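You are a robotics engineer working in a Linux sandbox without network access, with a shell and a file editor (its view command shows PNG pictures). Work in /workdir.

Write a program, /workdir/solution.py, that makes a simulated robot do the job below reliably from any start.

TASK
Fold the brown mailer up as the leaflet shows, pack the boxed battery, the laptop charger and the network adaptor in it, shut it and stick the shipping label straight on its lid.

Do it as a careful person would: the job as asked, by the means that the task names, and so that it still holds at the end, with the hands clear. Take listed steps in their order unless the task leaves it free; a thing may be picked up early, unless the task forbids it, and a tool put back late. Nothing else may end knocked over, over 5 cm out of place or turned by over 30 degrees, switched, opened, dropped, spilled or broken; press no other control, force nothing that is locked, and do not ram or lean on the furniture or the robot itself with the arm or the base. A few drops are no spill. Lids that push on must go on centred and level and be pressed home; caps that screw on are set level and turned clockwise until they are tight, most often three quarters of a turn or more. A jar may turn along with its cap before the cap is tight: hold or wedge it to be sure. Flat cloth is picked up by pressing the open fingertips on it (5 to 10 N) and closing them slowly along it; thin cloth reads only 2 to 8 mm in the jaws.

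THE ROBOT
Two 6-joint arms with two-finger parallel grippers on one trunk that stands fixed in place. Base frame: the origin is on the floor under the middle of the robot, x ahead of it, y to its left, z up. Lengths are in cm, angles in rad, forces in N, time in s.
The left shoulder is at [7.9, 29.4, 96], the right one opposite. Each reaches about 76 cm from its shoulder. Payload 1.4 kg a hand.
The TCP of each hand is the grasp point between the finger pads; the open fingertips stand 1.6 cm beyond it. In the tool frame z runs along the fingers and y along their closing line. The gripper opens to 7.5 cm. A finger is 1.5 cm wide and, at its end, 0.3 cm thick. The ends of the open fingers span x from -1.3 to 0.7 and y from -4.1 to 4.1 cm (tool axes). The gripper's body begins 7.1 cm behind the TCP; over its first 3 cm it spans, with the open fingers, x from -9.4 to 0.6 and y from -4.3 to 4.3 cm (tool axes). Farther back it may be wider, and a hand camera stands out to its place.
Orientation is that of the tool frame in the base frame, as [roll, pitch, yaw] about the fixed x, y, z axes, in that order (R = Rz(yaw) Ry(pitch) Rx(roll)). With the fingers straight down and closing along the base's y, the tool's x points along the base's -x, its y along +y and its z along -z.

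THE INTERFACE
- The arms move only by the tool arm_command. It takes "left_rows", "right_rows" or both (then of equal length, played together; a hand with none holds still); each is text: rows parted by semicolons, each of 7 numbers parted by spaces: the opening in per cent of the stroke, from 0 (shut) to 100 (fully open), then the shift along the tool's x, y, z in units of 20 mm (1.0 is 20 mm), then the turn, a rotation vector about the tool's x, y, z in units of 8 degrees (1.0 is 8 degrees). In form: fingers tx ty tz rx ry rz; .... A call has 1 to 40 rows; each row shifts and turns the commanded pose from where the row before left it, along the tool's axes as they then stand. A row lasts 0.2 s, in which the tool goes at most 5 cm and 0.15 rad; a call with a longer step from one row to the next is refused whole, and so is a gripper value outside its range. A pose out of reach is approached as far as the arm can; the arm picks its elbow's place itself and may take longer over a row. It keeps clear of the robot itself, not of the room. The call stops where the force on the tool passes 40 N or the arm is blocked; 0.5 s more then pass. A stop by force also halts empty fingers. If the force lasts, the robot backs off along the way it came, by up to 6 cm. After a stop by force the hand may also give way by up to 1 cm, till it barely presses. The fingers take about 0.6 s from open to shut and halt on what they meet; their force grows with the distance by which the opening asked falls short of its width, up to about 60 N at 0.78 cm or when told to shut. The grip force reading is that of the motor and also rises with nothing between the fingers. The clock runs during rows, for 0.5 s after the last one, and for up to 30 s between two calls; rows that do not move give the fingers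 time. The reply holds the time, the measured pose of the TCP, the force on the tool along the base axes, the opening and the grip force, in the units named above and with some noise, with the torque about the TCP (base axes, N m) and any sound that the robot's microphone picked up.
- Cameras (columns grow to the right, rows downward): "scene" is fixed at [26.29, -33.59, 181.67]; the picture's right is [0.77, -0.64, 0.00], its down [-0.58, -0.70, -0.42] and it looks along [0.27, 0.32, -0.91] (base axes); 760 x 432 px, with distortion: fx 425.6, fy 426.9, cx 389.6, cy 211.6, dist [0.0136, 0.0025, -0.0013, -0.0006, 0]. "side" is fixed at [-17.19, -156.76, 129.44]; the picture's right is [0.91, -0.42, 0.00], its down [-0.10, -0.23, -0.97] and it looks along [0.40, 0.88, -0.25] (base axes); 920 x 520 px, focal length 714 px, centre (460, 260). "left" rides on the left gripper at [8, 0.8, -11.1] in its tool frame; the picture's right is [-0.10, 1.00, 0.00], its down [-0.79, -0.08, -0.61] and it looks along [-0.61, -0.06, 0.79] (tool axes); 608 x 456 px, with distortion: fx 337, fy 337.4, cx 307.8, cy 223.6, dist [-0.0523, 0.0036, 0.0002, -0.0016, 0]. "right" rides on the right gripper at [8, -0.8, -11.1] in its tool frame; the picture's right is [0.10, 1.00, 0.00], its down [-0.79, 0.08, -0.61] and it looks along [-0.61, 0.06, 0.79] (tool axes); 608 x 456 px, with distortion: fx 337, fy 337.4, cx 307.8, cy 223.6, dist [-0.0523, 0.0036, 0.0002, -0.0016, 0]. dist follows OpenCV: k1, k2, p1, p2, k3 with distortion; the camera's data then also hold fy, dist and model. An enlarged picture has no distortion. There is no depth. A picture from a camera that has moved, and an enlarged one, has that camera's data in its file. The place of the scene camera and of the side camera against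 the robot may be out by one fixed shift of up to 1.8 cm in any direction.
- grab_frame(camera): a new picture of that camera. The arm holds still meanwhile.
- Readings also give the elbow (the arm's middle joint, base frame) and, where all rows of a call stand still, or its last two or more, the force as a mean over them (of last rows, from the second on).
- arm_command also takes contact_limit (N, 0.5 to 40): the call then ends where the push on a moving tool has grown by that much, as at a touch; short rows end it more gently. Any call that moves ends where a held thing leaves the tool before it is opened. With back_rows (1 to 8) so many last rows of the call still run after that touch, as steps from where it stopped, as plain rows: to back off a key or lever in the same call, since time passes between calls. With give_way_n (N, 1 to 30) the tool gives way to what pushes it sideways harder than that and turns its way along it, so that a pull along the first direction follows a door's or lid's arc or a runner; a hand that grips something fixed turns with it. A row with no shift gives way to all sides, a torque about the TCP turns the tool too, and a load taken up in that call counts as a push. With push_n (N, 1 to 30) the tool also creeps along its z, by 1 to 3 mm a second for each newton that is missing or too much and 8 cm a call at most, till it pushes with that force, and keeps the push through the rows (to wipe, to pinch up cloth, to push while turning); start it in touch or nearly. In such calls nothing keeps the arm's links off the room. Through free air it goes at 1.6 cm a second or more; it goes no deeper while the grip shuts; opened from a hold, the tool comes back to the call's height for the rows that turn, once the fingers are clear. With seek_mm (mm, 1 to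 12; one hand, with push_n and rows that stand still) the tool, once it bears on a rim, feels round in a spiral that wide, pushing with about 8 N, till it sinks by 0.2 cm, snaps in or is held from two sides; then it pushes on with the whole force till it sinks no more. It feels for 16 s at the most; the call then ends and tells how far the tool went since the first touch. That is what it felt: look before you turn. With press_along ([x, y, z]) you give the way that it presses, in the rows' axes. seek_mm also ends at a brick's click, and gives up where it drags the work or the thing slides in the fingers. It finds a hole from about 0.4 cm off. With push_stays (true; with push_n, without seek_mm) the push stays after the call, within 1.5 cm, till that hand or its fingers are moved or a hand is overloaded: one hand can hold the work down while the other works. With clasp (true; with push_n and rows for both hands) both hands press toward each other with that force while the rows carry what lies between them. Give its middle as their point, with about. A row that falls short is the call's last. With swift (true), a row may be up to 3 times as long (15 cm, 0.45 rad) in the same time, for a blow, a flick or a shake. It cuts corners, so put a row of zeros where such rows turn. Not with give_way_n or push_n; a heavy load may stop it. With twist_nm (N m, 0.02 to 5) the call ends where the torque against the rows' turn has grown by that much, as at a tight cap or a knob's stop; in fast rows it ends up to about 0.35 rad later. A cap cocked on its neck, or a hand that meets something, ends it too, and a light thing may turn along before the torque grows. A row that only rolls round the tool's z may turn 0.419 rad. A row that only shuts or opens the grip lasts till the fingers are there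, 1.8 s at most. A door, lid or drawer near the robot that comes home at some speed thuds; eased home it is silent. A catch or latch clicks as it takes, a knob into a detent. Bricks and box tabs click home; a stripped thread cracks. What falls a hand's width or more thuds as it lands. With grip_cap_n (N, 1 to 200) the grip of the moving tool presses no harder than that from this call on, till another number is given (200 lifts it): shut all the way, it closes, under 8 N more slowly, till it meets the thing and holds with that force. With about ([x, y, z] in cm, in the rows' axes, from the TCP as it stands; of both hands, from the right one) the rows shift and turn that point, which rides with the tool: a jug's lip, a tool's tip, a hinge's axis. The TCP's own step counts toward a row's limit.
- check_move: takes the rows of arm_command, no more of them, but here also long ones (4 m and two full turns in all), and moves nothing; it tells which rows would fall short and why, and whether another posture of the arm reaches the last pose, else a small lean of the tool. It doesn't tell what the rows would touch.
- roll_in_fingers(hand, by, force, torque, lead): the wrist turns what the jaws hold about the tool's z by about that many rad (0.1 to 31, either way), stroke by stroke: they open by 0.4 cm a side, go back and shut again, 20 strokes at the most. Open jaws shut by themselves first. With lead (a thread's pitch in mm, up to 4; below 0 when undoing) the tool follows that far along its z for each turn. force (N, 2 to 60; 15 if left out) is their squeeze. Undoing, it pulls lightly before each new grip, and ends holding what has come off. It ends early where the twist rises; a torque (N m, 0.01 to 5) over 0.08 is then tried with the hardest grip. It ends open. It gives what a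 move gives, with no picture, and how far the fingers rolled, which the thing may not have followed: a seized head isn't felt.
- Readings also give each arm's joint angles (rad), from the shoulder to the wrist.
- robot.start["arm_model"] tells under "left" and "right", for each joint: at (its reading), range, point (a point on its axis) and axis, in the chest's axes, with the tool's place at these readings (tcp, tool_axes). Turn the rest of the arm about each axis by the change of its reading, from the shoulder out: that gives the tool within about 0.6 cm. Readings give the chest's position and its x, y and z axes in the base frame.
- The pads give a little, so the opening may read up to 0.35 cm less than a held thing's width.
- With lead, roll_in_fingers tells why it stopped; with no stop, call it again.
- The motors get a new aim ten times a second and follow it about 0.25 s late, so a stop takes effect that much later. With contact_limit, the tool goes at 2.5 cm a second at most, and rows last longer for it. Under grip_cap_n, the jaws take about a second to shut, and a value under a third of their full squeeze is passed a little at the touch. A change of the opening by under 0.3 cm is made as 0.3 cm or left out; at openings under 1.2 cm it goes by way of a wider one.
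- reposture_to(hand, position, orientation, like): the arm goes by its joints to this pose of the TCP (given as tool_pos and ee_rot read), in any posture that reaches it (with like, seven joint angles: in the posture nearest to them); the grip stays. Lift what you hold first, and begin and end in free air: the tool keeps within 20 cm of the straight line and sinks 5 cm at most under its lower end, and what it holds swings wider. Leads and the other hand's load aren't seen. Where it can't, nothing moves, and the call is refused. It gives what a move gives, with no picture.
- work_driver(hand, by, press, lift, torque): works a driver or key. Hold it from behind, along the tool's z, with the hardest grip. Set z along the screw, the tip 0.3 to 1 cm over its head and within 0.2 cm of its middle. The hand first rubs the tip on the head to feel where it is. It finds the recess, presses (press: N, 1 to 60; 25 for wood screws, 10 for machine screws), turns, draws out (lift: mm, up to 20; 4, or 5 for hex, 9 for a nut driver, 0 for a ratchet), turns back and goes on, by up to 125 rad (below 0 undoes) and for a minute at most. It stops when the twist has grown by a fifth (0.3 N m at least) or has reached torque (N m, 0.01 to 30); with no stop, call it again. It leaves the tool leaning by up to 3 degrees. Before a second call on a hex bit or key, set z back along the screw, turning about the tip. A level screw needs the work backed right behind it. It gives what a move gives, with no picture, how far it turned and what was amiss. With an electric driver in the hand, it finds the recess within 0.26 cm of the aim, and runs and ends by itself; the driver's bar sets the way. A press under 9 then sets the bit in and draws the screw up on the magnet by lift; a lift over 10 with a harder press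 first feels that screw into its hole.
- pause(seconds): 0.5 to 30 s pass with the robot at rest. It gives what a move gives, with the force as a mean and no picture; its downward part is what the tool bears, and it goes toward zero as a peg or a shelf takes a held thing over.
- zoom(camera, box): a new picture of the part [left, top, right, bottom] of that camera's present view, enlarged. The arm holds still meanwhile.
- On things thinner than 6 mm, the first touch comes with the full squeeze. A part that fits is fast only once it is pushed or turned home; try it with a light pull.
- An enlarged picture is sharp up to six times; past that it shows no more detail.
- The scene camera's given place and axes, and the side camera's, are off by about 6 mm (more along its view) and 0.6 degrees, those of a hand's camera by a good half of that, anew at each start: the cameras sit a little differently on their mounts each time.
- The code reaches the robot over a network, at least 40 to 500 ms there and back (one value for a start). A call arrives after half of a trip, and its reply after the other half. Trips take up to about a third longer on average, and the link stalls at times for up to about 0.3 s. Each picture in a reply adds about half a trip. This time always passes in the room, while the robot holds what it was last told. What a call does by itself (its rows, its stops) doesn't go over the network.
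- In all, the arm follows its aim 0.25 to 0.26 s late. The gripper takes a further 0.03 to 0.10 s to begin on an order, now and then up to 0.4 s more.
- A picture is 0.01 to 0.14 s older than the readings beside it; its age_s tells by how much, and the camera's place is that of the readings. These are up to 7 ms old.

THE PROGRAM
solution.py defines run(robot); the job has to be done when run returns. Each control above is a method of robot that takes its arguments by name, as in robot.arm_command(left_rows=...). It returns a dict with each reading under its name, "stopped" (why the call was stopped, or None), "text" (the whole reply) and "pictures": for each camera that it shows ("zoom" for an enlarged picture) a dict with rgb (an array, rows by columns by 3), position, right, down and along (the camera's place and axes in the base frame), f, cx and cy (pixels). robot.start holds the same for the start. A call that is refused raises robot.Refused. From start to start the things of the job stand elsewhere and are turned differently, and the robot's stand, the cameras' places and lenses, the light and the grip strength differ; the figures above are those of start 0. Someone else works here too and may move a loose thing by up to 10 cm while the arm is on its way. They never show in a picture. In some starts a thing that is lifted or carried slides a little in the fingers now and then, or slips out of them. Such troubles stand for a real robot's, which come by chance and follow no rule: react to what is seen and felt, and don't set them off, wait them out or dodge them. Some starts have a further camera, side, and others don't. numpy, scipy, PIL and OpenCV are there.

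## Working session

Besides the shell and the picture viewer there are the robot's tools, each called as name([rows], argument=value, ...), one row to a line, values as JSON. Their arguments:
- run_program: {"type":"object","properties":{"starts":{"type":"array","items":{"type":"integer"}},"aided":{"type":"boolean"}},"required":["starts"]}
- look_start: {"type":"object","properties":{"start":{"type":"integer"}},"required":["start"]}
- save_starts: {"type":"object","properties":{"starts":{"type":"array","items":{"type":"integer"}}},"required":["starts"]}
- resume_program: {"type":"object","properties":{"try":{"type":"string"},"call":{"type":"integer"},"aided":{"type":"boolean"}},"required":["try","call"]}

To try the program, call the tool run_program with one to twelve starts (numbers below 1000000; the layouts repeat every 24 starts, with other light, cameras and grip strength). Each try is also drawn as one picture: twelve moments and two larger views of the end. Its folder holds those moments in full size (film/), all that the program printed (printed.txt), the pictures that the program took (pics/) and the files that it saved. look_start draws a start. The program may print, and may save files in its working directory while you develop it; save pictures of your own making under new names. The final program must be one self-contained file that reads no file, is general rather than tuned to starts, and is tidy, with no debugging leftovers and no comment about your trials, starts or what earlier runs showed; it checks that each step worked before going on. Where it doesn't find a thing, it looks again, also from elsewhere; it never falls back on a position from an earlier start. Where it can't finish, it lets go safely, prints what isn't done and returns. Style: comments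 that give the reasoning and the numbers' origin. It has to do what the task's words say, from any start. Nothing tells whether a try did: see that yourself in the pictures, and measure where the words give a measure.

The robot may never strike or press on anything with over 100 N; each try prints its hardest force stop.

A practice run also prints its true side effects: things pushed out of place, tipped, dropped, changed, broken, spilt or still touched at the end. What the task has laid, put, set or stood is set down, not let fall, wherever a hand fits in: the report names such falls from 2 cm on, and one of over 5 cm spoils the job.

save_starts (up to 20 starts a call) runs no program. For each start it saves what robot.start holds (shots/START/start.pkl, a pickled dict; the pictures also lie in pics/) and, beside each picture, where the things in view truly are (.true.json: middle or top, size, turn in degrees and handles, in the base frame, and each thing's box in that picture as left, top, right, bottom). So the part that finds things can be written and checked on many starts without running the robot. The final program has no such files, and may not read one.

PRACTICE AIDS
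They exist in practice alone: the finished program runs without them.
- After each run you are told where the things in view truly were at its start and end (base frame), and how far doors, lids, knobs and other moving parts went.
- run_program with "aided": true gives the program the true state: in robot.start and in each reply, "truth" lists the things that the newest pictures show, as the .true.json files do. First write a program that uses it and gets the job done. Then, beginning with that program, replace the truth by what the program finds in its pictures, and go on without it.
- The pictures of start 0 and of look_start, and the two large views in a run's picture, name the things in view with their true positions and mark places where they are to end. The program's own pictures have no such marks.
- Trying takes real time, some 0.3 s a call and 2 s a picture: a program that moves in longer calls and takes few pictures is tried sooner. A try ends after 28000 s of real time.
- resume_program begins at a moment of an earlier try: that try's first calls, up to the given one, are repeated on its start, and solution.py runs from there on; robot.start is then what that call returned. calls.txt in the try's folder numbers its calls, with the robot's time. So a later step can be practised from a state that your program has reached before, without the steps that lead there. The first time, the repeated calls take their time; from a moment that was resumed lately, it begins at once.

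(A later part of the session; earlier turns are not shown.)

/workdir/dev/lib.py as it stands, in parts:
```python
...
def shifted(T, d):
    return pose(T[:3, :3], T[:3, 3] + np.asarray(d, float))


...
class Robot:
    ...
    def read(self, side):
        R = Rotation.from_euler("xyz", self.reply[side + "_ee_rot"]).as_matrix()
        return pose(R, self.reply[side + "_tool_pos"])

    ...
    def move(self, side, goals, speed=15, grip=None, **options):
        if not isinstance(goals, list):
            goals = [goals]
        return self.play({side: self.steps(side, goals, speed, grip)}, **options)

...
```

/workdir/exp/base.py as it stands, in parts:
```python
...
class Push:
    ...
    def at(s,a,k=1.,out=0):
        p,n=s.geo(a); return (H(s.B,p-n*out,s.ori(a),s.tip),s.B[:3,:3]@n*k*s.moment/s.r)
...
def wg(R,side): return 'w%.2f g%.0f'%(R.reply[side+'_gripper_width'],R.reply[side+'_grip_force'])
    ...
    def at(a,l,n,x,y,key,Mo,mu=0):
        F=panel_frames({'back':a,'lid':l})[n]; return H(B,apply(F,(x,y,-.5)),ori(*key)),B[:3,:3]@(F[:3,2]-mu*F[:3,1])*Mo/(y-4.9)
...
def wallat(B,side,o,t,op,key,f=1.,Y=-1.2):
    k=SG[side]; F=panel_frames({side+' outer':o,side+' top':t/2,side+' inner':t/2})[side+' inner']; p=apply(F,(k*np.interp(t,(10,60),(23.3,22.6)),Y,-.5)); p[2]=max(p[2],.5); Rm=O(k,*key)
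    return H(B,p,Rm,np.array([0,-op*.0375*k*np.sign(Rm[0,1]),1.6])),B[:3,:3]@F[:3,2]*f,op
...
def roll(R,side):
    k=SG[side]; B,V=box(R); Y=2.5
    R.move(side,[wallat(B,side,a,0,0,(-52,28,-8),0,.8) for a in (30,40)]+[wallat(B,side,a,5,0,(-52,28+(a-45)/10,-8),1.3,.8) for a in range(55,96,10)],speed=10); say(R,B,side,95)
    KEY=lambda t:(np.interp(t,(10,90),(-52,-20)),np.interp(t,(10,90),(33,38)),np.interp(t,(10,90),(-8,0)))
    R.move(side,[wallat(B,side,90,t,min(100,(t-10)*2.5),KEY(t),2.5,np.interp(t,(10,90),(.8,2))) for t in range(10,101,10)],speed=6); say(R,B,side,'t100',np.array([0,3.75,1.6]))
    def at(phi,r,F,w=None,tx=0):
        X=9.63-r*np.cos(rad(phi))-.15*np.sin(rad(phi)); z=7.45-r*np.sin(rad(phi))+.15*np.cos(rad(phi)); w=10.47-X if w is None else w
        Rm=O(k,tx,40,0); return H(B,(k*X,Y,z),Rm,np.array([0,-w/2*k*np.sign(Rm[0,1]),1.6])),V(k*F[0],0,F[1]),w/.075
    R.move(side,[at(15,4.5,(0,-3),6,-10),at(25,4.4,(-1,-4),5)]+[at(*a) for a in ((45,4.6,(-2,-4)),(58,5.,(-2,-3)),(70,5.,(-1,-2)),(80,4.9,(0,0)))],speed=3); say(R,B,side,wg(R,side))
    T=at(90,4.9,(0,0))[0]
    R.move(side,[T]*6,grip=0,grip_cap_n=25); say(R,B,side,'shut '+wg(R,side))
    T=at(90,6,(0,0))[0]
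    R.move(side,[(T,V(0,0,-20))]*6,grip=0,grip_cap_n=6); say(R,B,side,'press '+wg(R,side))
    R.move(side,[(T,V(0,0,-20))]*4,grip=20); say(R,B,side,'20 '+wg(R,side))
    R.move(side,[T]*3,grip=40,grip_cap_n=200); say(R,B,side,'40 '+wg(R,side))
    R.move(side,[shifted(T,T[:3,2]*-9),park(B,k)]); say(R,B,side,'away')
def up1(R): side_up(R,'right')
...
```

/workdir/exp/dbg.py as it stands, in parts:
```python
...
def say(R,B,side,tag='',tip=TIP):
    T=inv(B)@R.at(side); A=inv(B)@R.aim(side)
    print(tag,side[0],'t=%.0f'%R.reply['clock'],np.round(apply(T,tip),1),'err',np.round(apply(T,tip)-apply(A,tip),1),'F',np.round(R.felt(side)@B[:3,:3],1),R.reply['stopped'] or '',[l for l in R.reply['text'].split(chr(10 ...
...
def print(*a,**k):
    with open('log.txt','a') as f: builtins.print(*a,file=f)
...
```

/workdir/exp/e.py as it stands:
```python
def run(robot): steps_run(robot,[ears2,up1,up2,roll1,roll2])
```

```bash
cd /workdir; ls pics | head -80; ls runs | tail -5; cat dev/opt.py; cat build.py
```

```text
cal.png
hand.png
leaf.png
rect.png
scenes0.png
scenes1.png
sheet.png
tops0.png
tops1.png
043_start4
044_start4
045_start4
046_start4
047_start4
# offline search for hand orientations: several hands, key frames, several box poses
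import sys,time; sys.path.insert(0,'/workdir/dev')
from lib import *
np.set_printoptions(precision=1,suppress=True,linewidth=200)
def Bx(x=42.5,y=0,yaw=-90): return pose(rot(UP*rad(yaw)),[x,y,74])
NAMES=list(PANELS)
NE=max(len(OUTLINE_PLANES[n][1]) for n in NAMES)
NN=np.array([np.resize(OUTLINE_PLANES[n][0],(NE,2)) for n in NAMES]); OO=np.array([np.resize(OUTLINE_PLANES[n][1],NE) for n in NAMES])
def prep(angles):
    fr=panel_frames(angles); I=np.array([inv(fr[n]) for n in NAMES])
    A=np.einsum('pek,pkj->pej',NN,I[:,:2,:]); A[:,:,3]-=OO
    return np.concatenate([A,I[:,2:3,:]],1).reshape(-1,4).astype(np.float32)
_hb={}
def balls_of(side,T,op):
    q,room=solve_arm(side,T); fr=chain(side,q)
    if (side,op) not in _hb: _hb[side,op]=hand_balls(side,op)
    return np.vstack([placed(T,_hb[side,op]),placed(pose(fr[3][:3,:3],fr[4][:3,3]),WRIST),placed(fr[3],WRIST_LINK),placed(fr[2],FOREARM)]),room,q
def marg(side,B,T,op,P,tip,skip,zone):
    balls,room,q=balls_of(side,T,op)
    m={'room':room*15,'trunk':gap_to_trunk(balls)}
    d=np.minimum(*(np.linalg.norm(balls[:,:3]-apply(T,np.array([tip[0],s*op*.0375,tip[2]])),axis=1) for s in (1,-1)))
    near=placed(inv(B),balls[d>zone]); w=np.minimum(d[d>zone]/8,1)
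    m['table']=((near[:,2]-near[:,3])/w).min()
    for A in P:
        G=(A[:,:3]@near[:,:3].T.astype(np.float32)+A[:,3:]).reshape(len(NAMES),NE+1,-1)
        b=G[:,:-1].max(1); h=abs(G[:,-1])-.15
        g=((np.hypot(np.maximum(b,0),np.maximum(h,0))+np.minimum(b,0)*(h<near[:,3])*.3-near[:,3])/w).min(1)
        for n,v in zip(NAMES,g):
            if n not in skip: m[n]=min(m.get(n,99),v)
    return m,balls
class Hand:
    """pts: tip positions per waypoint (None = absent); keys: waypoint indices that carry an orientation"""
    def __init__(s,side,pts,keys=(0,),op=0,tip=TIP,skip=(),zone=2.0,init=None,lo=(-75,-50,-200),hi=(75,75,200),pen=None,turn=None):
        s.__dict__.update(locals()); s.n=3*len(keys)
    def R(s,x,i):
        x=x.reshape(-1,3); Rm=ori(*[np.interp(i,s.keys,x[:,k]) for k in range(3)])
        return Rm if s.turn is None else s.turn[i]@Rm
def per(v,i): return v[i] if isinstance(v,list) else v
def evaluate(hands,x,Bs,P,cap=3,bound=-1e9):
    out=[]; tot=0; worst=99
    for B in Bs:
        for i in range(len(P)):
            k=0; bs=[]
            for h in hands:
                xx=x[k:k+h.n]; k+=h.n
                if per(h.pts,i) is None: continue
                Rm=h.R(xx,i); tip=per(h.tip,i); tip=tip(Rm) if callable(tip) else tip
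                m,b=marg(h.side,B,H(B,per(h.pts,i),Rm,tip),per(h.op,i),P[i],tip,per(h.skip,i),per(h.zone,i)); bs.append(b)
                if h.pen: m['pen']=h.pen(Rm,i)
                if len(bs)==2: m['hands']=gap_between(*bs)-1.5
                for n,v in m.items():
                    if v<cap+3: tot+=(cap+3-v)**2; out.append((v,h.side[0]+':'+n+'@%d'%i))
                    worst=min(worst,v)
            if min(worst,cap)<bound: return worst-1,out
    k=0; sm=0
    for h in hands:
        xx=x[k:k+h.n].reshape(-1,3); k+=h.n; sm+=np.abs(np.diff(xx,axis=0)).sum()
    return min(worst,cap)-0.004*tot/len(P)/len(Bs)-sm*0.002,out
def optimise(hands,states,Bs=None,starts=4,iters=350,seed=0,cap=3,pool=250):
    Bs=Bs or [Bx()]; rng=np.random.default_rng(seed)
    P=[[prep(a) for a in (st if isinstance(st,list) else [st])] for st in states]
    lo=np.concatenate([np.tile(h.lo,len(h.keys)) for h in hands]).astype(float); hi=np.concatenate([np.tile(h.hi,len(h.keys)) for h in hands]).astype(float)
    def sample():
        return np.concatenate([np.tile(rng.uniform(h.lo,h.hi),len(h.keys)) if h.init is None else np.resize(h.init,h.n)+rng.normal(0,4,h.n) for h in hands])
    cand=[]; bound=-1e9
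    for _ in range(pool):
        x=np.clip(sample(),lo,hi); cand.append((evaluate(hands,x,Bs,P,cap,bound)[0],x)); cand.sort(key=lambda c:-c[0]); cand=cand[:starts]
        if len(cand)==starts: bound=cand[-1][0]
    res=[]
    for f,x in cand:
        sig=15.
        for it in range(iters):
            d=rng.normal(0,sig,len(x))*(rng.random(len(x))<max(.4,2/len(x)))
            y=np.clip(x+d,lo,hi); g=evaluate(hands,y,Bs,P,cap,f)[0]
            if g>f: f,x=g,y; sig=min(sig*1.3,25)
            else: sig=max(sig*.96,2)
        res.append((f,x))
    res.sort(key=lambda c:-c[0])
    for f,x in res:
        k=0; s=''
        for h in hands: s+=' %s %s'%(h.side[0],np.round(x[k:k+h.n]).astype(int).reshape(-1,3).tolist()); k+=h.n
        o=sorted(evaluate(hands,x,Bs,P,cap)[1]); seen=[]; 
        for v,n in o:
            if n.split('@')[0] not in [a.split('@')[0] for _,a in seen]: seen.append((v,n))
        print('%.1f'%f,s,' '.join('%s=%.1f'%(n,v) for v,n in seen[:4]))
    return res[0][1]
def arc_front(a,r,X,off=.45): return np.array([X,-4.9-r*np.cos(rad(a))-off*np.sin(rad(a)),max(.15,.15+r*np.sin(rad(a))-off*np.cos(rad(a)))])
def arc_back(a,r,X,off=.45): return arc_front(a,r,X,off)*(1,-1,1)
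def on(name,p,ang): return apply(panel_frames(ang)[name],p)
import sys,glob,base64,pickle
parts=sorted(glob.glob('/workdir/src/*.py'))
txt=''.join(open(p).read() for p in parts)
open('/workdir/dev/lib.py','w').write(txt)
for e in sys.argv[1:]:
    if ':' in e:
        r,s=e.split(':'); d=glob.glob('/workdir/runs/%03d_*'%int(r))[0]; b=open(f'{d}/state_{s}.pkl','rb').read()
        txt+='\nRESUME=%r\n'%base64.b64encode(b); print('resume',d.split('/')[-1],'call',int(open(f'{d}/state_{s}.n').read()) if glob.glob(f'{d}/state_{s}.n') else pickle.loads(b)['n'])
    else: txt+='\n\n'+open(e).read()
open('/workdir/solution.py','w').write(txt)
```

View /workdir/start0/pics/000_scene.png

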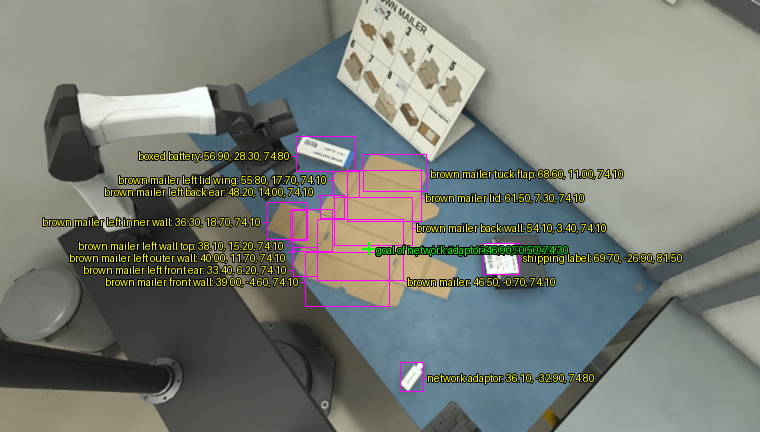

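View /workdir/pics/leaf.png

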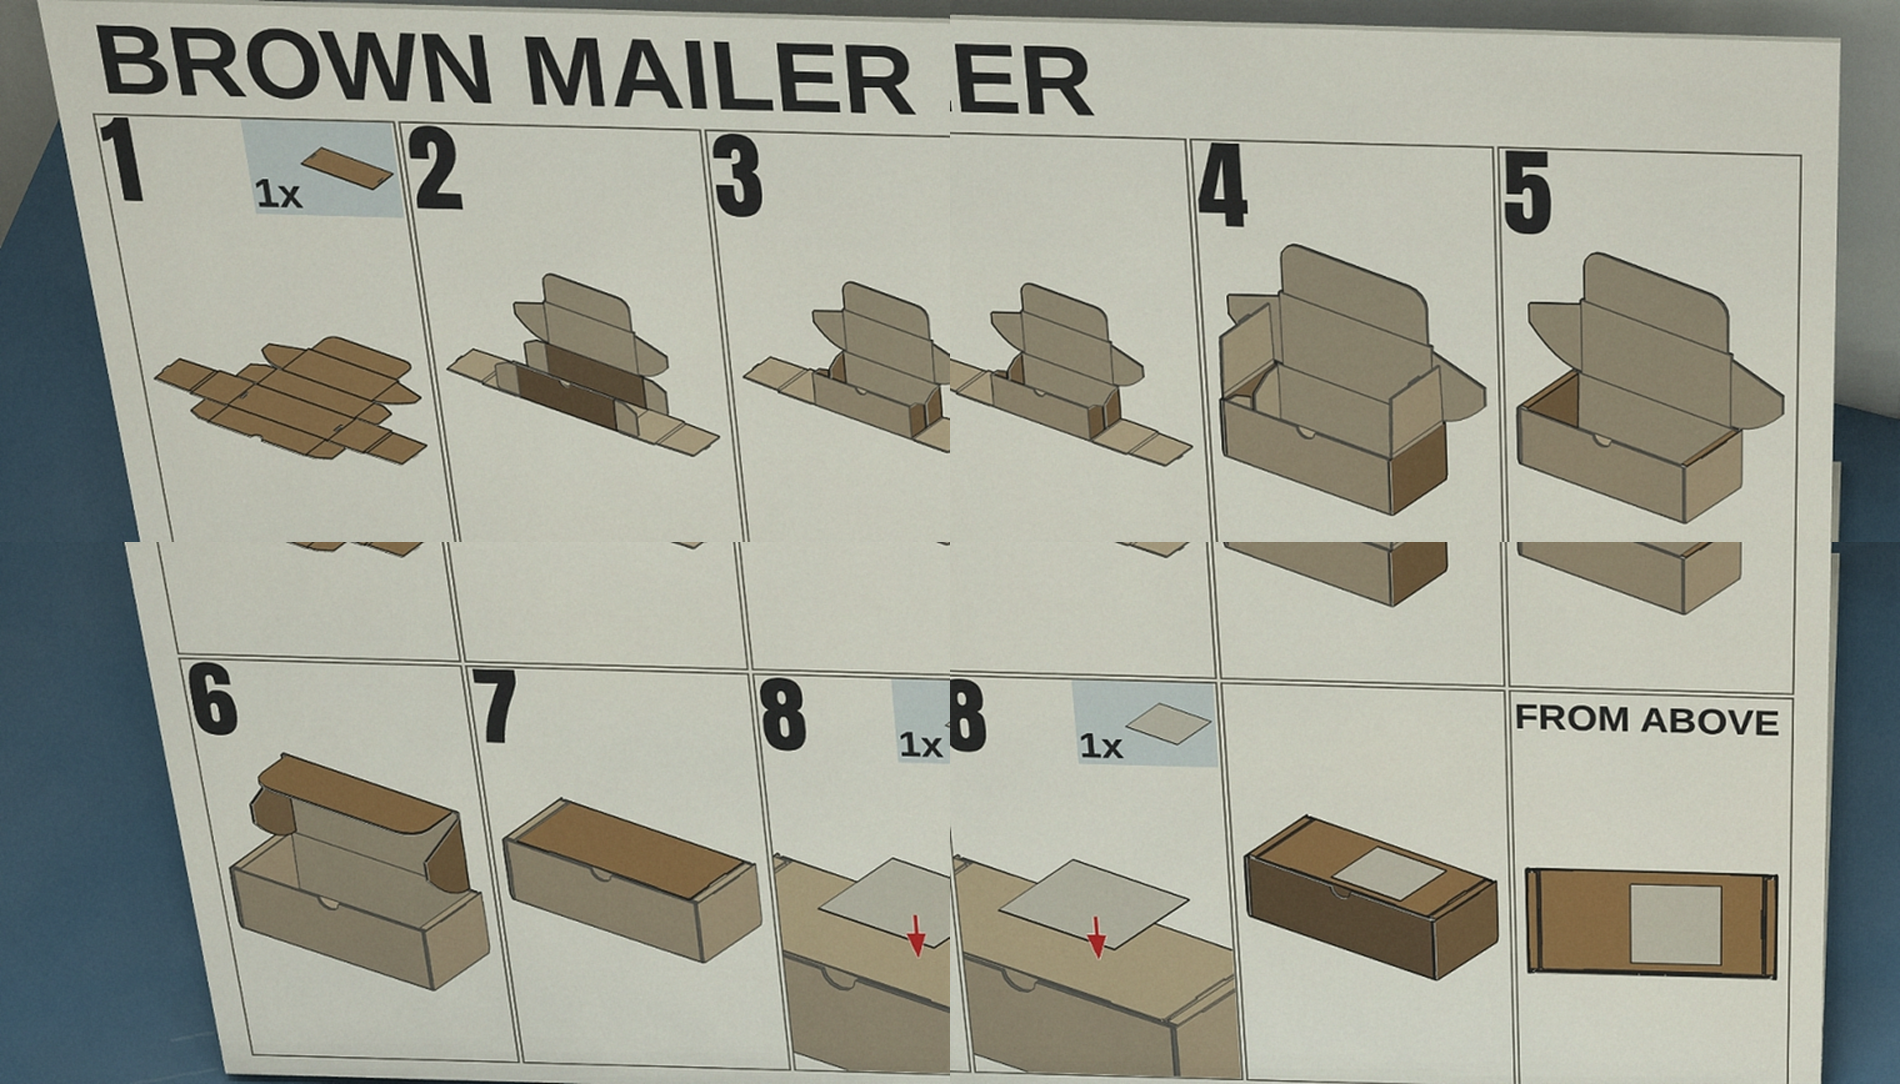

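```bash
cd /workdir; cat runs/047_start4/log.txt | grep -v trunk | sed 's/  */ /g; s/\[ /[/g; s/ \]/]/g' | cut -c1-230 | tail -40; python3 -c "
import json
t=json.load(open('shots/4/pics/000_scene.true.json'))
for x in (t if isinstance(t,list) else t.get('things',t)): print(x)
" | cut -c1-400
```

```text
== up1
lifted l t=235 [-6. -5.3 7.9] err [-0. -0.1 -0.2] F [-0.2 0. 1.] | 41.8 1.3 75.8 -90.0 20 | bw=67 fw=70 lbe=76 lfe=87 rbe~72 rfe=87
95 r t=246 [9.7 -2.2 13.1] err [0. -0.2 0.] F [-1.8 0.6 -0.8] | 42.0 1.6 74.2 -90.0 0 | bw~68 fw=89 lbe=76 lfe=87 rbe=88 rfe=89 riw=7 row=88 rwt=7
off r t=250 [26.9 -2.3 11.6] err [-0.1 -0.3 -0.4] F [1.2 -0.1 1.3] | 42.0 1.6 74.2 -90.0 0 | bw=68 fw=89 lbe=76 lfe=87 rbe~88 rfe~87 row~44
== up2
pinch w0.24 g52 r t=264 [6.4 -5.2 4.3] err [0.4 -0.2 -0.1] F [-0.4 -0. -15.2] | 42.0 1.5 74.1 -90.0 0 | bw=68 fw=88 lbe~76 lfe=87 rbe=72 rfe=87 row=44
lifted r t=269 [6.1 -5.1 7.6] err [0.1 -0.1 -0.5] F [0.5 -0.4 2.4] | 41.7 1.5 75.7 -90.0 18 | bw=68 fw=70 lbe~76 lfe~87 rbe=72 rfe=87 row=44
95 l t=280 [-9.4 -2.1 13.2] err [0.2 -0.1 0.1] F [-0.1 -0.2 0.] | 41.8 1.1 74.2 -91.0 0 | bw~68 fw=89 lbe=89 lfe=89 liw=6 low=89 lwt=7 rbe=72 rfe=87 row=44
off l t=283 [-26.8 -2.1 11.8] err [0.2 -0.1 -0.2] F [-0.9 -0.3 0.9] | 41.8 1.1 74.2 -91.0 0 | bw=68 fw=89 lbe~89 lfe~87 low~45 rbe=72 rfe=87 row=44
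upright l t=289 [-8.7 4.1 19.7] err [-0. 0.3 -0.] F [-0.6 -1.6 -0.2] | 41.8 1.1 74.3 -91.0 2 | bw=89 fw=90 lbe~89 lfe~87 low~45 l=4 rbe=83 rfe=87 row=33 tf=-2
rest l t=293 [-25.8 0.3 15.8] err [0.2 0.3 -0.2] F [-1.6 -1.2 1.] | 41.8 1.1 74.2 -91.0 0 | bw=84 fw=89 lbe~89 lfe~87 low~45 rbe=75 rfe=87 row=33
== roll1
95 l t=297 [-9.1 0.8 13.2] err [0.1 -0. 0.1] F [0.8 0.1 -0.2] | 41.8 1.1 74.2 -91.0 0 | bw~80 fw=89 lbe=90 lfe=90 liw=7 low=90 lwt=8 rbe=72 rfe=87 row=34
t100 l t=301 [-12.6 2.1 4.9] err [-0.1 -0.7 -0.4] F [0.2 1.8 -3.7] | 41.8 1.1 74.1 -91.0 0 | bw~80 fw=89 lbe=89 lfe=89 liw=14 low=87 lwt=88 rbe=72 rfe=87 row=34
 (left the tool) stopped in row 11 (left hand): the held 
w1.95 g8 l t=307 [-9.6 2.8 3.4] err [-0. 0.3 0.8] F [1. 2.8 -4.9] | 41.8 1.1 74.1 -91.0 0 | bw~81 fw=88 lbe=93 lfe=90 liw=86 low=90 lwt=81 rbe=72 rfe=87 row=34
shut w0.87 g34 l t=309 [-9.9 2.7 3.4] err [0.1 0.2 0.8] F [1. 3.6 -5.9] | 41.8 1.1 74.1 -91.0 0 | bw~81 fw=88 lbe=90 lfe=90 liw=110 low=90 lwt=70 rbe=72 rfe=87 row=34
press w0.87 g33 l t=312 [-10.5 2. 2.5] err [-0.6 -0.5 1.] F [1.7 7.7 -32.1] | 41.8 1.1 74.1 -91.0 0 | bw~81 fw=88 lbe=90 lfe=90 liw=110 low=90 lwt=70 rbe=72 rfe=87 row=34
 SOUND 124 ['heard: click']
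20 w1.47 g0 l t=313 [-10. 2.6 2.2] err [0. 0. 0.] F [0. 0. 0.] stopped in row 1 (left hand): the force on the tool passed its limit at 73 N (the readings are from after the stop); the commanded pose is now the measured one ['heard
40 w2.97 g1 l t=314 [-9.7 2.4 2.] err [0.2 -0.1 0.5] F [0.4 3.6 -5.2] | 41.9 1.1 74.2 -91.0 0 | bw~86 fw=88 lbe=90 lfe=90 liw=97 low=90 lwt=82 rbe=76 rfe=87 row=29
away l t=317 [-22.3 -5.7 15.5] err [-0.3 -0.7 -0.5] F [1. 1.6 0.6] | 41.7 1.2 74.2 -90.0 0 | bw=86 fw=89 lbe~90 lfe~90 liw~97 low~90 lwt~82 rbe=76 rfe=87 row=29
== roll2
pinch w0.21 g52 l t=328 [-6.5 -6.2 3.8] err [-0.5 -1.1 -0.5] F [0. 0.6 -14.1] | 40.5 1.1 74.2 -91.0 0 | bw=87 fw=91 lbe=89 lfe=89 liw=97 low=90 lwt=82 rbe~76 rfe~87 row~29
95 r t=333 [9. 0.4 13.1] err [-0.2 -0.4 0.] F [-1.4 0.9 -0.3] | 40.5 1.1 74.2 -91.0 0 | bw~87 fw=90 lbe=89 lfe=89 liw=97 low=90 lwt=82 rbe=76 rfe=87 row~29
t100 r t=338 [6.8 0.7 5.9] err [1.3 -1.3 -1.8] F [-1.1 1. -1.4] | 40.5 1.1 74.2 -91.0 0 | bw~87 fw=90 lbe~89 lfe=89 liw=97 low=90 lwt=82 rbe=77 rfe=87 row=27
w1.86 g0 r t=341 [9.8 1.9 2.1] err [0.3 -0.6 -0.5] F [-0.2 0.4 0.7] | 40.5 1.1 74.2 -91.0 0 | bw~89 fw=90 lbe=89 lfe=89 liw=97 low=90 lwt=82 rbe=84 rfe=87 row=34
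shut w0.24 g27 r t=343 [10.2 2. 2.1] err [0.3 -0.5 -0.5] F [-0.1 -0.3 1.4] | 40.5 1.1 74.2 -91.0 0 | bw~88 fw=90 lbe=89 lfe=89 liw=97 low=90 lwt=82 rbe=89 rfe=89 row=34
press w0.30 g7 r t=347 [10.6 1.1 0.6] err [0.6 -1.4 -0.8] F [-0. 1.6 -21.] | 40.5 1.1 74.1 -91.0 0 | bw~91 fw=90 lbe=89 lfe=89 liw=97 low=90 lwt=82 rbe=89 rfe=88 row=34
20 w1.47 g0 r t=348 [10.1 1.1 0.6] err [0.1 -1.4 -0.9] F [0.6 1.6 -20.3] | 40.5 1.1 74.2 -91.0 0 | bw~91 fw=90 lbe=89 lfe=89 liw=97 low=90 lwt=82 rbe=88 rfe=87 row=34
40 w2.97 g0 r t=351 [9.9 2.1 1.4] err [-0.1 -0.4 -0.1] F [0.2 0.8 -0.7] | 40.5 1.1 74.2 -91.0 0 | bw~90 fw=90 lbe=89 lfe=89 liw=97 low=90 lwt=82 rbe=83 rfe=84 row=31
away r t=354 [22.1 -5.2 15.9] err [0.1 -0.2 -0.1] F [-0.5 0.2 0.2] | 40.5 1.1 74.2 -91.0 0 | bw=90 fw=90 lbe=89 lfe=89 liw=97 low=90 lwt=82 rbe~83 rfe~84 row~31
end r t=360 [22.1 -5.2 15.9] err [0.1 -0.2 -0.1] F [-0.5 0.2 0.2] | 40.5 1.1 74.1 -91.0 0 | bw~90 fw~91 lbe~89 lfe=89 liw=97 low=90 lwt=82 rbe~83 rfe=84 row=32
{'name': 'brown mailer', 'centre': [45.3, 2.2, 74.1], 'size': [20.6, 9.8, 0.3], 'yaw': -81.0, 'tilt': 0, 'foot_top_z': [74.0, 74.3], 'box': [340, 226, 427, 275]}
{'name': 'boxed battery', 'centre': [56.8, 41.1, 74.8], 'size': [16.4, 5.6, 1.7], 'yaw': -91.0, 'tilt': 0, 'foot_top_z': [74.0, 75.7], 'box': [220, 148, 275, 180]}
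{'name': 'brown mailer inside', 'top': [45.7, 2.2, 74.3], 'size': [16.2, 7.1], 'yaw': -81.0}
{'name': 'laptop charger', 'centre': [33.1, 35.3, 75.1], 'size': [9.2, 4.4, 2.3], 'yaw': 85.0, 'tilt': 0, 'foot_top_z': [74.0, 76.3], 'box': [224, 247, 262, 273]}
{'name': 'network adaptor', 'centre': [58.2, -16.3, 74.8], 'size': [6.6, 2.6, 1.6], 'yaw': 33.0, 'tilt': 0, 'foot_top_z': [74.0, 75.6], 'box': [461, 209, 477, 235]}
{'name': 'shipping label', 'centre': [58.4, -30.0, 81.5], 'size': [7.6, 7.6, 0.0], 'yaw': -102.0, 'tilt': 0, 'foot_top_z': [81.5, 81.6], 'box': [506, 207, 548, 248]}
{'name': 'brown mailer left front ear', 'centre': [35.1, 12.9, 74.1], 'handles': [[35.3, 14.5, 74.1]], 'moves': 'turns', 'axis': [0.99, 0.15, 0.0], 'pivot': [35.2, 10.7, 74.1], 'now': -0.0, 'shut_open': [90.0, 0.0], 'box': [320, 263, 341, 292]}
{'name': 'brown mailer left inner wall', 'centre': [42.0, 23.8, 74.1], 'handles': [[41.6, 26.6, 74.1]], 'moves': 'turns', 'axis': [0.99, 0.15, 0.0], 'pivot': [42.5, 20.3, 74.1], 'now': 0.0, 'shut_open': [90.0, 0.0], 'box': [281, 223, 315, 258]}
{'name': 'brown mailer left wall top', 'centre': [42.6, 19.9, 74.1], 'moves': 'turns', 'axis': [0.99, 0.15, 0.0], 'pivot': [42.6, 19.6, 74.1], 'now': 0.0, 'shut_open': [90.0, 0.0], 'box': [309, 223, 318, 259]}
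{'name': 'brown mailer left outer wall', 'centre': [43.2, 16.0, 74.1], 'moves': 'turns', 'axis': [0.99, 0.15, 0.0], 'pivot': [43.7, 12.4, 74.1], 'now': -0.0, 'shut_open': [90.0, 0.0], 'box': [310, 221, 346, 264]}
{'name': 'brown mailer left back ear', 'centre': [51.7, 15.4, 74.1], 'handles': [[51.1, 16.9, 74.1]], 'moves': 'turns', 'axis': [0.99, 0.15, 0.0], 'pivot': [52.3, 13.3, 74.1], 'now': 0.0, 'shut_open': [90.0, 0.0], 'box': [331, 199, 352, 226]}
{'name': 'brown mailer front wall', 'centre': [36.8, 0.9, 74.1], 'moves': 'turns', 'axis': [-0.15, 0.99, 0.0], 'pivot': [40.4, 1.4, 74.1], 'now': -0.0, 'shut_open': [90.0, 0.0], 'box': [337, 264, 421, 304]}
{'name': 'brown mailer left lid wing', 'centre': [60.1, 16.4, 74.1], 'handles': [[60.5, 19.4, 74.1]], 'moves': 'turns', 'axis': [0.99, 0.15, 0.0], 'pivot': [60.5, 13.8, 74.1], 'now': 0.0, 'shut_open': [90.0, 0.0], 'box': [333, 168, 360, 199]}
{'name': 'brown mailer back wall', 'centre': [53.7, 3.4, 74.1], 'moves': 'turns', 'axis': [0.15, -0.99, 0.0], 'pivot': [50.1, 2.9, 74.1], 'now': -0.0, 'shut_open': [90.0, 0.0], 'box': [347, 199, 430, 236]}
{'name': 'brown mailer right inner wall', 'centre': [48.5, -19.5, 74.1], 'handles': [[49.0, -22.3, 74.1]], 'moves': 'turns', 'axis': [-0.99, -0.15, 0.0], 'pivot': [48.0, -15.9, 74.1], 'now': 0.0, 'shut_open': [90.0, 0.0], 'box': [455, 242, 487, 280]}
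{'name': 'brown mailer right front ear', 'centre': [38.8, -11.1, 74.1], 'handles': [[39.4, -12.6, 74.1]], 'moves': 'turns', 'axis': [-0.99, -0.15, 0.0], 'pivot': [38.2, -9.0, 74.1], 'now': -0.0, 'shut_open': [90.0, 0.0], 'box': [418, 275, 439, 303]}
```

```bash
cd /workdir; python3 - <<'E'
s=open('exp/base.py').read()
s=s.replace("""    R.move(side,[wallat(B,side,a,0,0,(-52,28,-8),0,.8) for a in (30,40)]+[wallat(B,side,a,5,0,(-52,28+(a-45)/10,-8),1.3,.8) for a in range(55,96,10)],speed=10); say(R,B,side,95)""",
"""    T0=wallat(B,side,12,0,0,(-52,28,-8),0,.8)[0]; R.move(side,[shifted(T0,V(k*7,-2,9)),shifted(T0,V(k*5,0,0)),T0],grip=0)
    R.move(side,[wallat(B,side,a,0,0,(-52,28,-8),0,.8) for a in (20,30,40)]+[wallat(B,side,a,5,0,(-52,28+(a-45)/10,-8),1.3,.8) for a in range(55,96,10)],speed=10); say(R,B,side,95)""")
a=s.index("    T=at(90,6,(0,0))[0]"); b=s.index("    R.move(side,[shifted(T,T[:3,2]*-9)")
s=s[:a]+"""    T=at(90,5.4,(0,0))[0]
    R.move(side,[(T,V(0,0,-PRESS))]*3,grip=0); say(R,B,side,'press '+wg(R,side))
    R.move(side,[(T,V(0,0,-PRESS))]*5,grip=17); say(R,B,side,'17 '+wg(R,side))
    R.move(side,[T]*3,grip=40,grip_cap_n=200); say(R,B,side,'40 '+wg(R,side))
"""+s[b:]+"PRESS=6\n"
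open('exp/base.py','w').write(s)
E
POSE="42 1.2 -90" dev/b 47:up2
```

```text
resume 047_start4 call 117
```

resume_program(try="047_start4", call=117, aided=true)

```text
start 4: the program ran to its end; ended at 361 s after 28 calls; force stops 0; side effects: none; picture: runs/048_start4/film.png
truly, at the start (base frame, cm): brown mailer middle [45.3, 2.2, 74.1], turned -81.0 degrees; boxed battery middle [56.8, 41.1, 74.8], turned -91.0 degrees; brown mailer inside top [45.7, 2.2, 74.3], turned -81.0 degrees; laptop charger middle [33.1, 35.3, 75.1], turned 85.0 degrees; network adaptor middle [58.2, -16.3, 74.8], turned 33.0 degrees; shipping label middle [58.4, -30.0, 81.5], turned -102.0 degrees; brown mailer left front ear middle [35.1, 12.9, 74.1], turned to -0.0 degrees (shut 90.0, open 0.0); brown mailer left inner wall middle [42.0, 23.8, 74.1], turned to 0.0 degrees (shut 90.0, open 0.0); brown mailer left wall top middle [42.6, 19.9, 74.1], turned to 0.0 degrees (shut 90.0, open 0.0); brown mailer left outer wall middle [43.2, 16.0, 74.1], turned to -0.0 degrees (shut 90.0, open 0.0); brown mailer left back ear middle [51.7, 15.4, 74.1], turned to 0.0 degrees (shut 90.0, open 0.0); brown mailer front wall middle [36.8, 0.9, 74.1], turned to -0.0 degrees (shut 90.0, open 0.0); brown mailer left lid wing middle [60.1, 16.4, 74.1], turned to 0.0 degrees (shut 90.0, open 0.0); brown mailer back wall middle [53.7, 3.4, 74.1], turned to -0.0 degrees (shut 90.0, open 0.0); brown mailer right inner wall middle [48.5, -19.5, 74.1], turned to 0.0 degrees (shut 90.0, open 0.0); brown mailer right front ear middle [38.8, -11.1, 74.1], turned to -0.0 degrees (shut 90.0, open 0.0)
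truly, at the end (base frame, cm): brown mailer middle [42.7, 1.1, 74.1], turned -94.0 degrees; boxed battery middle [56.8, 41.1, 74.8], turned -91.0 degrees; brown mailer inside top [43.1, 1.1, 74.3], turned -94.0 degrees; laptop charger middle [33.1, 35.3, 75.1], turned 85.0 degrees; network adaptor middle [58.2, -16.3, 74.8], turned 33.0 degrees; shipping label middle [58.4, -30.0, 81.5], turned -102.0 degrees; brown mailer left wall top middle [43.8, 15.9, 80.2], turned to 47.2 degrees (shut 90.0, open 0.0); brown mailer left inner wall middle [43.5, 12.5, 81.7], turned to 62.8 degrees (shut 90.0, open 0.0); brown mailer right wall top middle [42.0, -8.9, 81.6], turned to 69.6 degrees (shut 90.0, open 0.0); brown mailer right lid wing middle [48.6, -11.2, 85.9], turned to 0.1 degrees (shut 90.0, open 0.0); brown mailer left lid wing middle [50.3, 12.4, 85.9], turned to 0.0 degrees (shut 90.0, open 0.0); brown mailer left outer wall middle [43.6, 13.7, 77.0], turned to 51.0 degrees (shut 90.0, open 0.0); brown mailer left front ear middle [40.5, 11.4, 77.8], turned to 86.7 degrees (shut 90.0, open 0.0); brown mailer right front ear middle [39.0, -8.7, 77.8], turned to 89.4 degrees (shut 90.0, open 0.0); brown mailer right outer wall middle [42.0, -9.2, 77.8], turned to 89.8 degrees (shut 90.0, open 0.0); brown mailer right inner wall middle [42.0, -8.4, 78.1], turned to 107.8 degrees (shut 90.0, open 0.0)
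truly, parts that move: brown mailer left front ear turns from 90 (shut) to 0 (open) degrees: -0 at the start, -0 to 90.5 on the way, 86.7 at the end; brown mailer left inner wall turns from 90 (shut) to 0 (open) degrees: 0 at the start, 0 to 110.7 on the way, 62.8 at the end; brown mailer left wall top turns from 90 (shut) to 0 (open) degrees: 0 at the start, 0 to 47.2 on the way, 47.2 at the end; brown mailer left outer wall turns from 90 (shut) to 0 (open) degrees: -0 at the start, -0.2 to 90.3 on the way, 51 at the end; brown mailer left back ear turns from 90 (shut) to 0 (open) degrees: 0 at the start, 0 to 93.4 on the way, 87.1 at the end; brown mailer front wall turns from 90 (shut) to 0 (open) degrees: -0 at the start, -0 to 90.5 on the way, 86.8 at the end; brown mailer left lid wing turns from 90 (shut) to 0 (open) degrees: 0 at the start, 0 to 0 on the way, 0 at the end; brown mailer back wall turns from 90 (shut) to 0 (open) degrees: -0 at the start, -0 to 89.4 on the way, 80.5 at the end
```

```bash
cd /workdir; dev/log 200
```

```text
== roll1
95 l t=299 [-9.1 0.8 13.2] err [0.1 -0. 0.1] F [1. 0.3 -0.3] | 41.8 1.1 74.2 -91.0 0 | bw~80 fw=89 lbe=90 lfe=90 liw=7 low=90 rbe=72 rfe=87 row=34
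t100 l t=303 [-12.6 2.2 4.9] err [-0.1 -0.6 -0.3] F [0.2 1.8 -3.8] | 41.8 1.1 74.1 -91.0 0 | bw=80 fw=89 lbe=89 lfe=89 liw=14 low=87 rbe=72 rfe=87 row=34
w1.95 g9 l t=307 [-9.6 2.6 3.4] err [-0. 0.1 0.8] F [1.2 3.4 -5.6] | 41.8 1.1 74.1 -91.0 0 | bw=80 fw=89 lbe=93 lfe=90 liw=86 low=90 rbe=72 rfe=87 row=34
shut w0.87 g25 l t=309 [-10.1 2.7 3.4] err [-0.1 0.2 0.9] F [1.3 4. -6.5] | 41.8 1.1 74.1 -91.0 0 | bw=80 fw=89 lbe=90 lfe=90 liw=111 low=90 rbe=72 rfe=87 row=34
press w0.87 g25 l t=310 [-10.1 2.5 3.3] err [-0.1 0. 1.3] F [1.6 6.8 -16.5] | 41.8 1.1 74.1 -91.0 0 | bw=80 fw=88 lbe=90 lfe=90 liw=111 low=90 rbe=72 rfe=87 row=34
17 w1.38 g0 l t=312 [-10. 2.2 2.] err [-0. -0.3 -0.] F [0.2 1.4 -7.6] | 41.8 1.1 74.1 -91.0 0 | bw=80 fw=89 lbe=89 lfe=89 liw=107 low=90 rbe=72 rfe=87 row=34
40 w3.00 g0 l t=314 [-9.8 2.5 2.2] err [0.1 -0. 0.2] F [0. 1. -1.3] | 41.8 1.1 74.1 -91.0 0 | bw=80 fw=89 lbe=89 lfe=89 liw=107 low=90 rbe=72 rfe=87 row=34
away l t=317 [-21.9 -4.9 16.1] err [0.1 0.1 0.1] F [-0.1 0.1 -0.5] | 41.8 1.1 74.2 -91.0 0 | bw=80 fw=89 lbe~89 lfe~89 liw~107 low~90 rbe=72 rfe=87 row=34
== roll2
pinch w0.24 g52 l t=330 [-6.1 -5.1 4.7] err [-0.1 -0.1 0.3] F [0.5 0.4 -17.1] | 42.0 1.1 74.2 -91.0 0 | bw=80 fw=88 lbe=89 lfe=89 liw=107 low=90 rbe~72 rfe~87 row~34
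95 r t=337 [9.2 0.8 13.3] err [0. -0. 0.2] F [-2.5 1. -1.3] | 42.0 1.1 74.1 -91.0 0 | bw~80 fw=88 lbe=88 lfe=89 liw=76 low=85 rbe=90 rfe~87 riw=6 row=90 rwt=7
t100 r t=341 [5.6 1.4 7.2] err [0.1 -0.6 -0.4] F [0.2 0.9 -2.8] | 42.0 1.1 74.1 -91.0 0 | bw~80 fw=88 lbe~88 lfe=89 liw=76 low=85 rbe=88 rfe=89 riw=17 row=86 rwt=85
w1.89 g10 r t=345 [9.6 2.6 3.2] err [0.1 0.1 0.6] F [-1.2 2. -3.8] | 42.0 1.1 74.1 -91.0 0 | bw~80 fw=88 lbe~88 lfe=89 liw=76 low=85 rbe=92 rfe=90 riw=89 row=90 rwt=79
shut w0.87 g24 r t=347 [10.1 2.6 3.2] err [0.2 0.1 0.7] F [-1.2 2.5 -4.5] | 42.0 1.1 74.1 -91.0 0 | bw~80 fw=88 lbe~88 lfe=89 liw=76 low=85 rbe=90 rfe=90 riw=111 row=90 rwt=69
press w0.87 g24 r t=349 [10.1 2.5 3.1] err [0.2 0. 1.] F [-1.8 5. -14.] | 42.0 1.1 74.1 -91.0 0 | bw~80 fw=88 lbe~88 lfe=89 liw=76 low=85 rbe=90 rfe=90 riw=111 row=90 rwt=69
17 w1.11 g3 r t=350 [10.1 2.2 1.9] err [0.1 -0.3 -0.2] F [-0.1 0.6 -6.4] | 42.0 1.1 74.1 -91.0 0 | bw~80 fw=88 lbe=88 lfe=89 liw=76 low=85 rbe=90 rfe=90 riw=109 row=90 rwt=69
40 w3.03 g0 r t=352 [9.9 2.4 2.] err [-0.1 -0.1 -0.] F [0. 0.4 -0.4] | 42.0 1.1 74.1 -91.0 0 | bw~80 fw=88 lbe=88 lfe=89 liw=76 low=85 rbe=89 rfe=89 riw=108 row=90 rwt=70
away r t=355 [22.1 -5.1 15.9] err [0.1 -0.1 -0.1] F [0.1 -0.2 0.6] | 42.0 1.1 74.1 -91.0 0 | bw=80 fw=88 lbe=88 lfe=89 liw=76 low=85 rbe~89 rfe=89 riw=108 row~90 rwt~70
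end r t=361 [22.4 -4.6 15.9] err [0.1 -0.1 -0.1] F [0.1 -0.2 0.5] | 42.7 1.1 74.1 -94.0 0 | bw~80 fw~87 lbe~87 lfe=87 liw=63 low=51 lwt~47 rbe=89 rfe=89 riw=108 row=90 rwt=70
```

```bash
cd /workdir; python3 - <<'E'
s=open('exp/base.py').read()
a=s.index("    R.move(side,[T]*6,grip=0,grip_cap_n=25)"); b=s.index("    R.move(side,[T]*3,grip=40,grip_cap_n=200)")
s=s[:a]+"""    R.move(side,[T]*8,grip=0,grip_cap_n=CAP[side]); say(R,B,side,'shut '+wg(R,side))
    T=at(90,5.4,(0,0))[0]
    for f in (5,10,15,20,25,30):
        R.move(side,[(T,V(0,0,-f))]*2,grip=0); say(R,B,side,'press '+wg(R,side))
        if 'click' in R.reply['text']: break
    R.move(side,[T],grip=0)
"""+s[b:]+"CAP={'left':7,'right':4}\n"
s=s.replace("; say(R,B,side,95)\n    KEY","\n    KEY").replace("; say(R,B,side,'t100',np.array([0,3.75,1.6]))","")
open('exp/base.py','w').write(s)
E
echo "def run(robot): SHOW[:]=['inner','top','outer','back wall']; steps_run(robot,[ears2,up1,up2,roll1,roll2])" > exp/e.py
POSE="42 1.2 -90" dev/b 47:up2
```

```text
resume 047_start4 call 117
```

resume_program(try="047_start4", call=117, aided=true)

```text
start 4: the program ran to its end; ended at 377 s after 39 calls; force stops 0; side effects: none; picture: runs/049_start4/film.png
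truly, at the start (base frame, cm): brown mailer middle [45.3, 2.2, 74.1], turned -81.0 degrees; boxed battery middle [56.8, 41.1, 74.8], turned -91.0 degrees; brown mailer inside top [45.7, 2.2, 74.3], turned -81.0 degrees; laptop charger middle [33.1, 35.3, 75.1], turned 85.0 degrees; network adaptor middle [58.2, -16.3, 74.8], turned 33.0 degrees; shipping label middle [58.4, -30.0, 81.5], turned -102.0 degrees; brown mailer left front ear middle [35.1, 12.9, 74.1], turned to -0.0 degrees (shut 90.0, open 0.0); brown mailer left inner wall middle [42.0, 23.8, 74.1], turned to 0.0 degrees (shut 90.0, open 0.0); brown mailer left wall top middle [42.6, 19.9, 74.1], turned to 0.0 degrees (shut 90.0, open 0.0); brown mailer left outer wall middle [43.2, 16.0, 74.1], turned to -0.0 degrees (shut 90.0, open 0.0); brown mailer left back ear middle [51.7, 15.4, 74.1], turned to 0.0 degrees (shut 90.0, open 0.0); brown mailer front wall middle [36.8, 0.9, 74.1], turned to -0.0 degrees (shut 90.0, open 0.0); brown mailer left lid wing middle [60.1, 16.4, 74.1], turned to 0.0 degrees (shut 90.0, open 0.0); brown mailer back wall middle [53.7, 3.4, 74.1], turned to -0.0 degrees (shut 90.0, open 0.0); brown mailer right inner wall middle [48.5, -19.5, 74.1], turned to 0.0 degrees (shut 90.0, open 0.0); brown mailer right front ear middle [38.8, -11.1, 74.1], turned to -0.0 degrees (shut 90.0, open 0.0)
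truly, at the end (base frame, cm): brown mailer middle [41.8, 1.1, 74.1], turned -91.0 degrees; boxed battery middle [56.8, 41.1, 74.8], turned -91.0 degrees; brown mailer inside top [42.2, 1.1, 74.3], turned -91.0 degrees; laptop charger middle [33.1, 35.3, 75.1], turned 85.0 degrees; network adaptor middle [58.2, -16.3, 74.8], turned 33.0 degrees; shipping label middle [58.4, -30.0, 81.5], turned -102.0 degrees; brown mailer right wall top middle [41.5, -13.9, 80.1], turned to 46.1 degrees (shut 90.0, open 0.0); brown mailer right inner wall middle [41.6, -10.7, 82.2], turned to 54.8 degrees (shut 90.0, open 0.0); brown mailer left wall top middle [42.1, 11.1, 81.5], turned to 75.3 degrees (shut 90.0, open 0.0); brown mailer left lid wing middle [49.1, 12.8, 85.9], turned to 0.0 degrees (shut 90.0, open 0.0); brown mailer right lid wing middle [48.5, -10.9, 85.9], turned to 0.1 degrees (shut 90.0, open 0.0); brown mailer right outer wall middle [41.5, -11.6, 77.0], turned to 50.0 degrees (shut 90.0, open 0.0); brown mailer left front ear middle [39.3, 11.2, 77.7], turned to 89.4 degrees (shut 90.0, open 0.0); brown mailer right front ear middle [38.8, -8.9, 77.7], turned to 86.9 degrees (shut 90.0, open 0.0); brown mailer left outer wall middle [42.1, 11.4, 77.8], turned to 89.8 degrees (shut 90.0, open 0.0); brown mailer left inner wall middle [42.1, 10.7, 78.1], turned to 104.0 degrees (shut 90.0, open 0.0)
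truly, parts that move: brown mailer left front ear turns from 90 (shut) to 0 (open) degrees: -0 at the start, -0 to 90 on the way, 89.4 at the end; brown mailer left inner wall turns from 90 (shut) to 0 (open) degrees: 0 at the start, 0 to 109.7 on the way, 104 at the end; brown mailer left wall top turns from 90 (shut) to 0 (open) degrees: 0 at the start, 0 to 85.8 on the way, 75.3 at the end; brown mailer left outer wall turns from 90 (shut) to 0 (open) degrees: -0 at the start, -0 to 90.3 on the way, 89.8 at the end; brown mailer left back ear turns from 90 (shut) to 0 (open) degrees: 0 at the start, 0 to 90 on the way, 89.4 at the end; brown mailer front wall turns from 90 (shut) to 0 (open) degrees: -0 at the start, -0 to 88.7 on the way, 88.5 at the end; brown mailer left lid wing turns from 90 (shut) to 0 (open) degrees: 0 at the start, 0 to 0 on the way, 0 at the end; brown mailer back wall turns from 90 (shut) to 0 (open) degrees: -0 at the start, -0 to 84.5 on the way, 79.9 at the end
```

```bash
cd /workdir; dev/log 200
```

```text
== roll1
 (left the tool) stopped in row 14 (left hand): the held 
w1.80 g2 l t=308 [-9.6 2.8 3.2] err [-0.1 0.3 0.5] F [0.9 1.4 -3.] | 41.9 1.2 74.1 -91.0 0 | bw~80 liw=96 low=90 lwt=74 row=34
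shut w1.50 g6 l t=310 [-10. 2.9 3.2] err [0. 0.4 0.6] F [0.6 1.1 -2.7] | 41.9 1.2 74.1 -91.0 0 | bw~80 liw=102 low=90 lwt=71 row=34
press w1.50 g5 l t=312 [-10. 2.8 3.] err [0. 0.3 0.9] F [1. 3.6 -11.1] | 41.9 1.2 74.1 -91.0 0 | bw~80 liw=102 low=90 lwt=71 row=34
press w1.50 g6 l t=313 [-10. 2.8 2.6] err [-0. 0.3 0.5] F [0.6 1.4 -12.8] | 41.9 1.2 74.1 -91.0 0 | bw~80 liw=102 low=90 lwt=71 row=34
press w0.99 g26 l t=315 [-10.2 2.4 2.] err [-0.3 -0.1 -0.1] F [0.3 0. -15.] | 41.9 1.2 74.1 -91.0 0 | bw~80 liw=109 low=90 lwt=69 row=34
press w0.87 g20 l t=316 [-10.5 2.1 1.7] err [-0.5 -0.4 -0.3] F [0.4 0.1 -19.9] | 41.9 1.2 74.1 -91.0 0 | bw~80 liw=110 low=90 lwt=70 row=34
press w0.90 g20 l t=317 [-10.7 1.9 1.3] err [-0.7 -0.6 -0.7] F [0.1 -1.3 -22.7] | 41.9 1.2 74.1 -91.0 0 | bw~80 liw=109 low=90 lwt=72 row=34
press w0.90 g20 l t=318 [-10.8 1.8 1.2] err [-0.9 -0.7 -0.9] F [0. -1.8 -27.1] | 41.9 1.2 74.1 -91.0 0 | bw~80 liw=106 low=90 lwt=75 row=34
40 w3.00 g0 l t=323 [-10. 2.8 2.2] err [-0.1 0.3 0.1] F [0.2 -0.3 0.] | 41.9 1.2 74.1 -91.0 0 | bw~80 liw=104 low=90 lwt=75 row=34
away l t=326 [-22. -5. 16.] err [-0. 0. 0.] F [0.4 0.2 -0.2] | 41.9 1.2 74.2 -91.0 0 | bw=80 liw~104 low~90 lwt=75 row=34
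== roll2
pinch w0.21 g52 l t=338 [-6.3 -5.3 4.3] err [-0.3 -0.3 -0.] F [0.3 0.2 -15.5] | 41.8 1.1 74.1 -91.0 0 | bw=80 liw=104 low=90 lwt=75 row~34
w1.92 g7 r t=354 [9.6 2.5 3.1] err [0.1 -0. 0.5] F [-1.2 2. -3.7] | 41.9 1.1 74.1 -91.0 0 | bw~80 liw=104 low=90 lwt=75 riw=89 row=90 rwt=79
shut w1.89 g4 r t=356 [9.7 2.5 3.1] err [-0.3 0. 0.5] F [-0.8 2.3 -3.9] | 41.9 1.1 74.1 -91.0 0 | bw~80 liw=104 low=90 lwt=75 riw=90 row=90 rwt=78
press w1.89 g5 r t=358 [9.7 2.4 2.9] err [-0.3 -0.1 0.8] F [-1.1 4. -11.3] | 41.9 1.1 74.1 -91.0 0 | bw~80 liw=104 low=90 lwt=75 riw=90 row=90 rwt=79
press w1.89 g5 r t=359 [9.7 2.4 2.3] err [-0.3 -0.1 0.3] F [-0.3 1.8 -12.5] | 41.9 1.1 74.1 -91.0 0 | bw~80 liw=104 low=90 lwt=75 riw=91 row=90 rwt=78
press w1.92 g6 r t=360 [9.8 2.1 1.7] err [-0.2 -0.4 -0.3] F [0.6 -0.1 -14.1] | 41.9 1.1 74.1 -91.0 0 | bw~80 liw=104 low=90 lwt=75 riw=92 row=89 rwt=78
press w1.92 g6 r t=361 [10. 1.8 1.3] err [-0. -0.7 -0.7] F [0.8 -0.7 -17.7] | 41.9 1.1 74.1 -91.0 0 | bw~80 liw=104 low=90 lwt=75 riw=92 row=89 rwt=78
press w1.92 g6 r t=362 [10. 1.6 1.1] err [0. -0.9 -0.9] F [1. -1. -22.2] | 41.9 1.1 74.1 -91.0 0 | bw~80 liw=104 low=90 lwt=75 riw=92 row=89 rwt=78
press w1.89 g5 r t=364 [10.2 1.4 0.7] err [0.2 -1.1 -1.3] F [1.5 -2.6 -24.6] | 41.9 1.1 74.1 -91.0 0 | bw~80 liw=104 low=90 lwt=75 riw=93 row=89 rwt=78
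40 w3.00 g0 r t=368 [9.7 2.4 2.] err [-0.3 -0.1 -0.1] F [0.6 -0.1 0.6] | 41.9 1.1 74.2 -91.0 0 | bw~80 liw=104 low=90 lwt=75 riw=91 row=89 rwt=75
away r t=371 [22. -5.1 15.8] err [-0. -0.1 -0.2] F [0.3 -0.6 1.6] | 41.9 1.1 74.2 -91.0 0 | bw=80 liw=104 low=90 lwt=75 riw~91 row~89 rwt=46
end r t=377 [21.9 -5.1 15.8] err [-0.1 -0.1 -0.2] F [0.3 -0.5 1.5] | 41.8 1.1 74.1 -91.0 0 | bw~80 liw=104 low=90 lwt=75 riw=55 row=50 rwt=46
```

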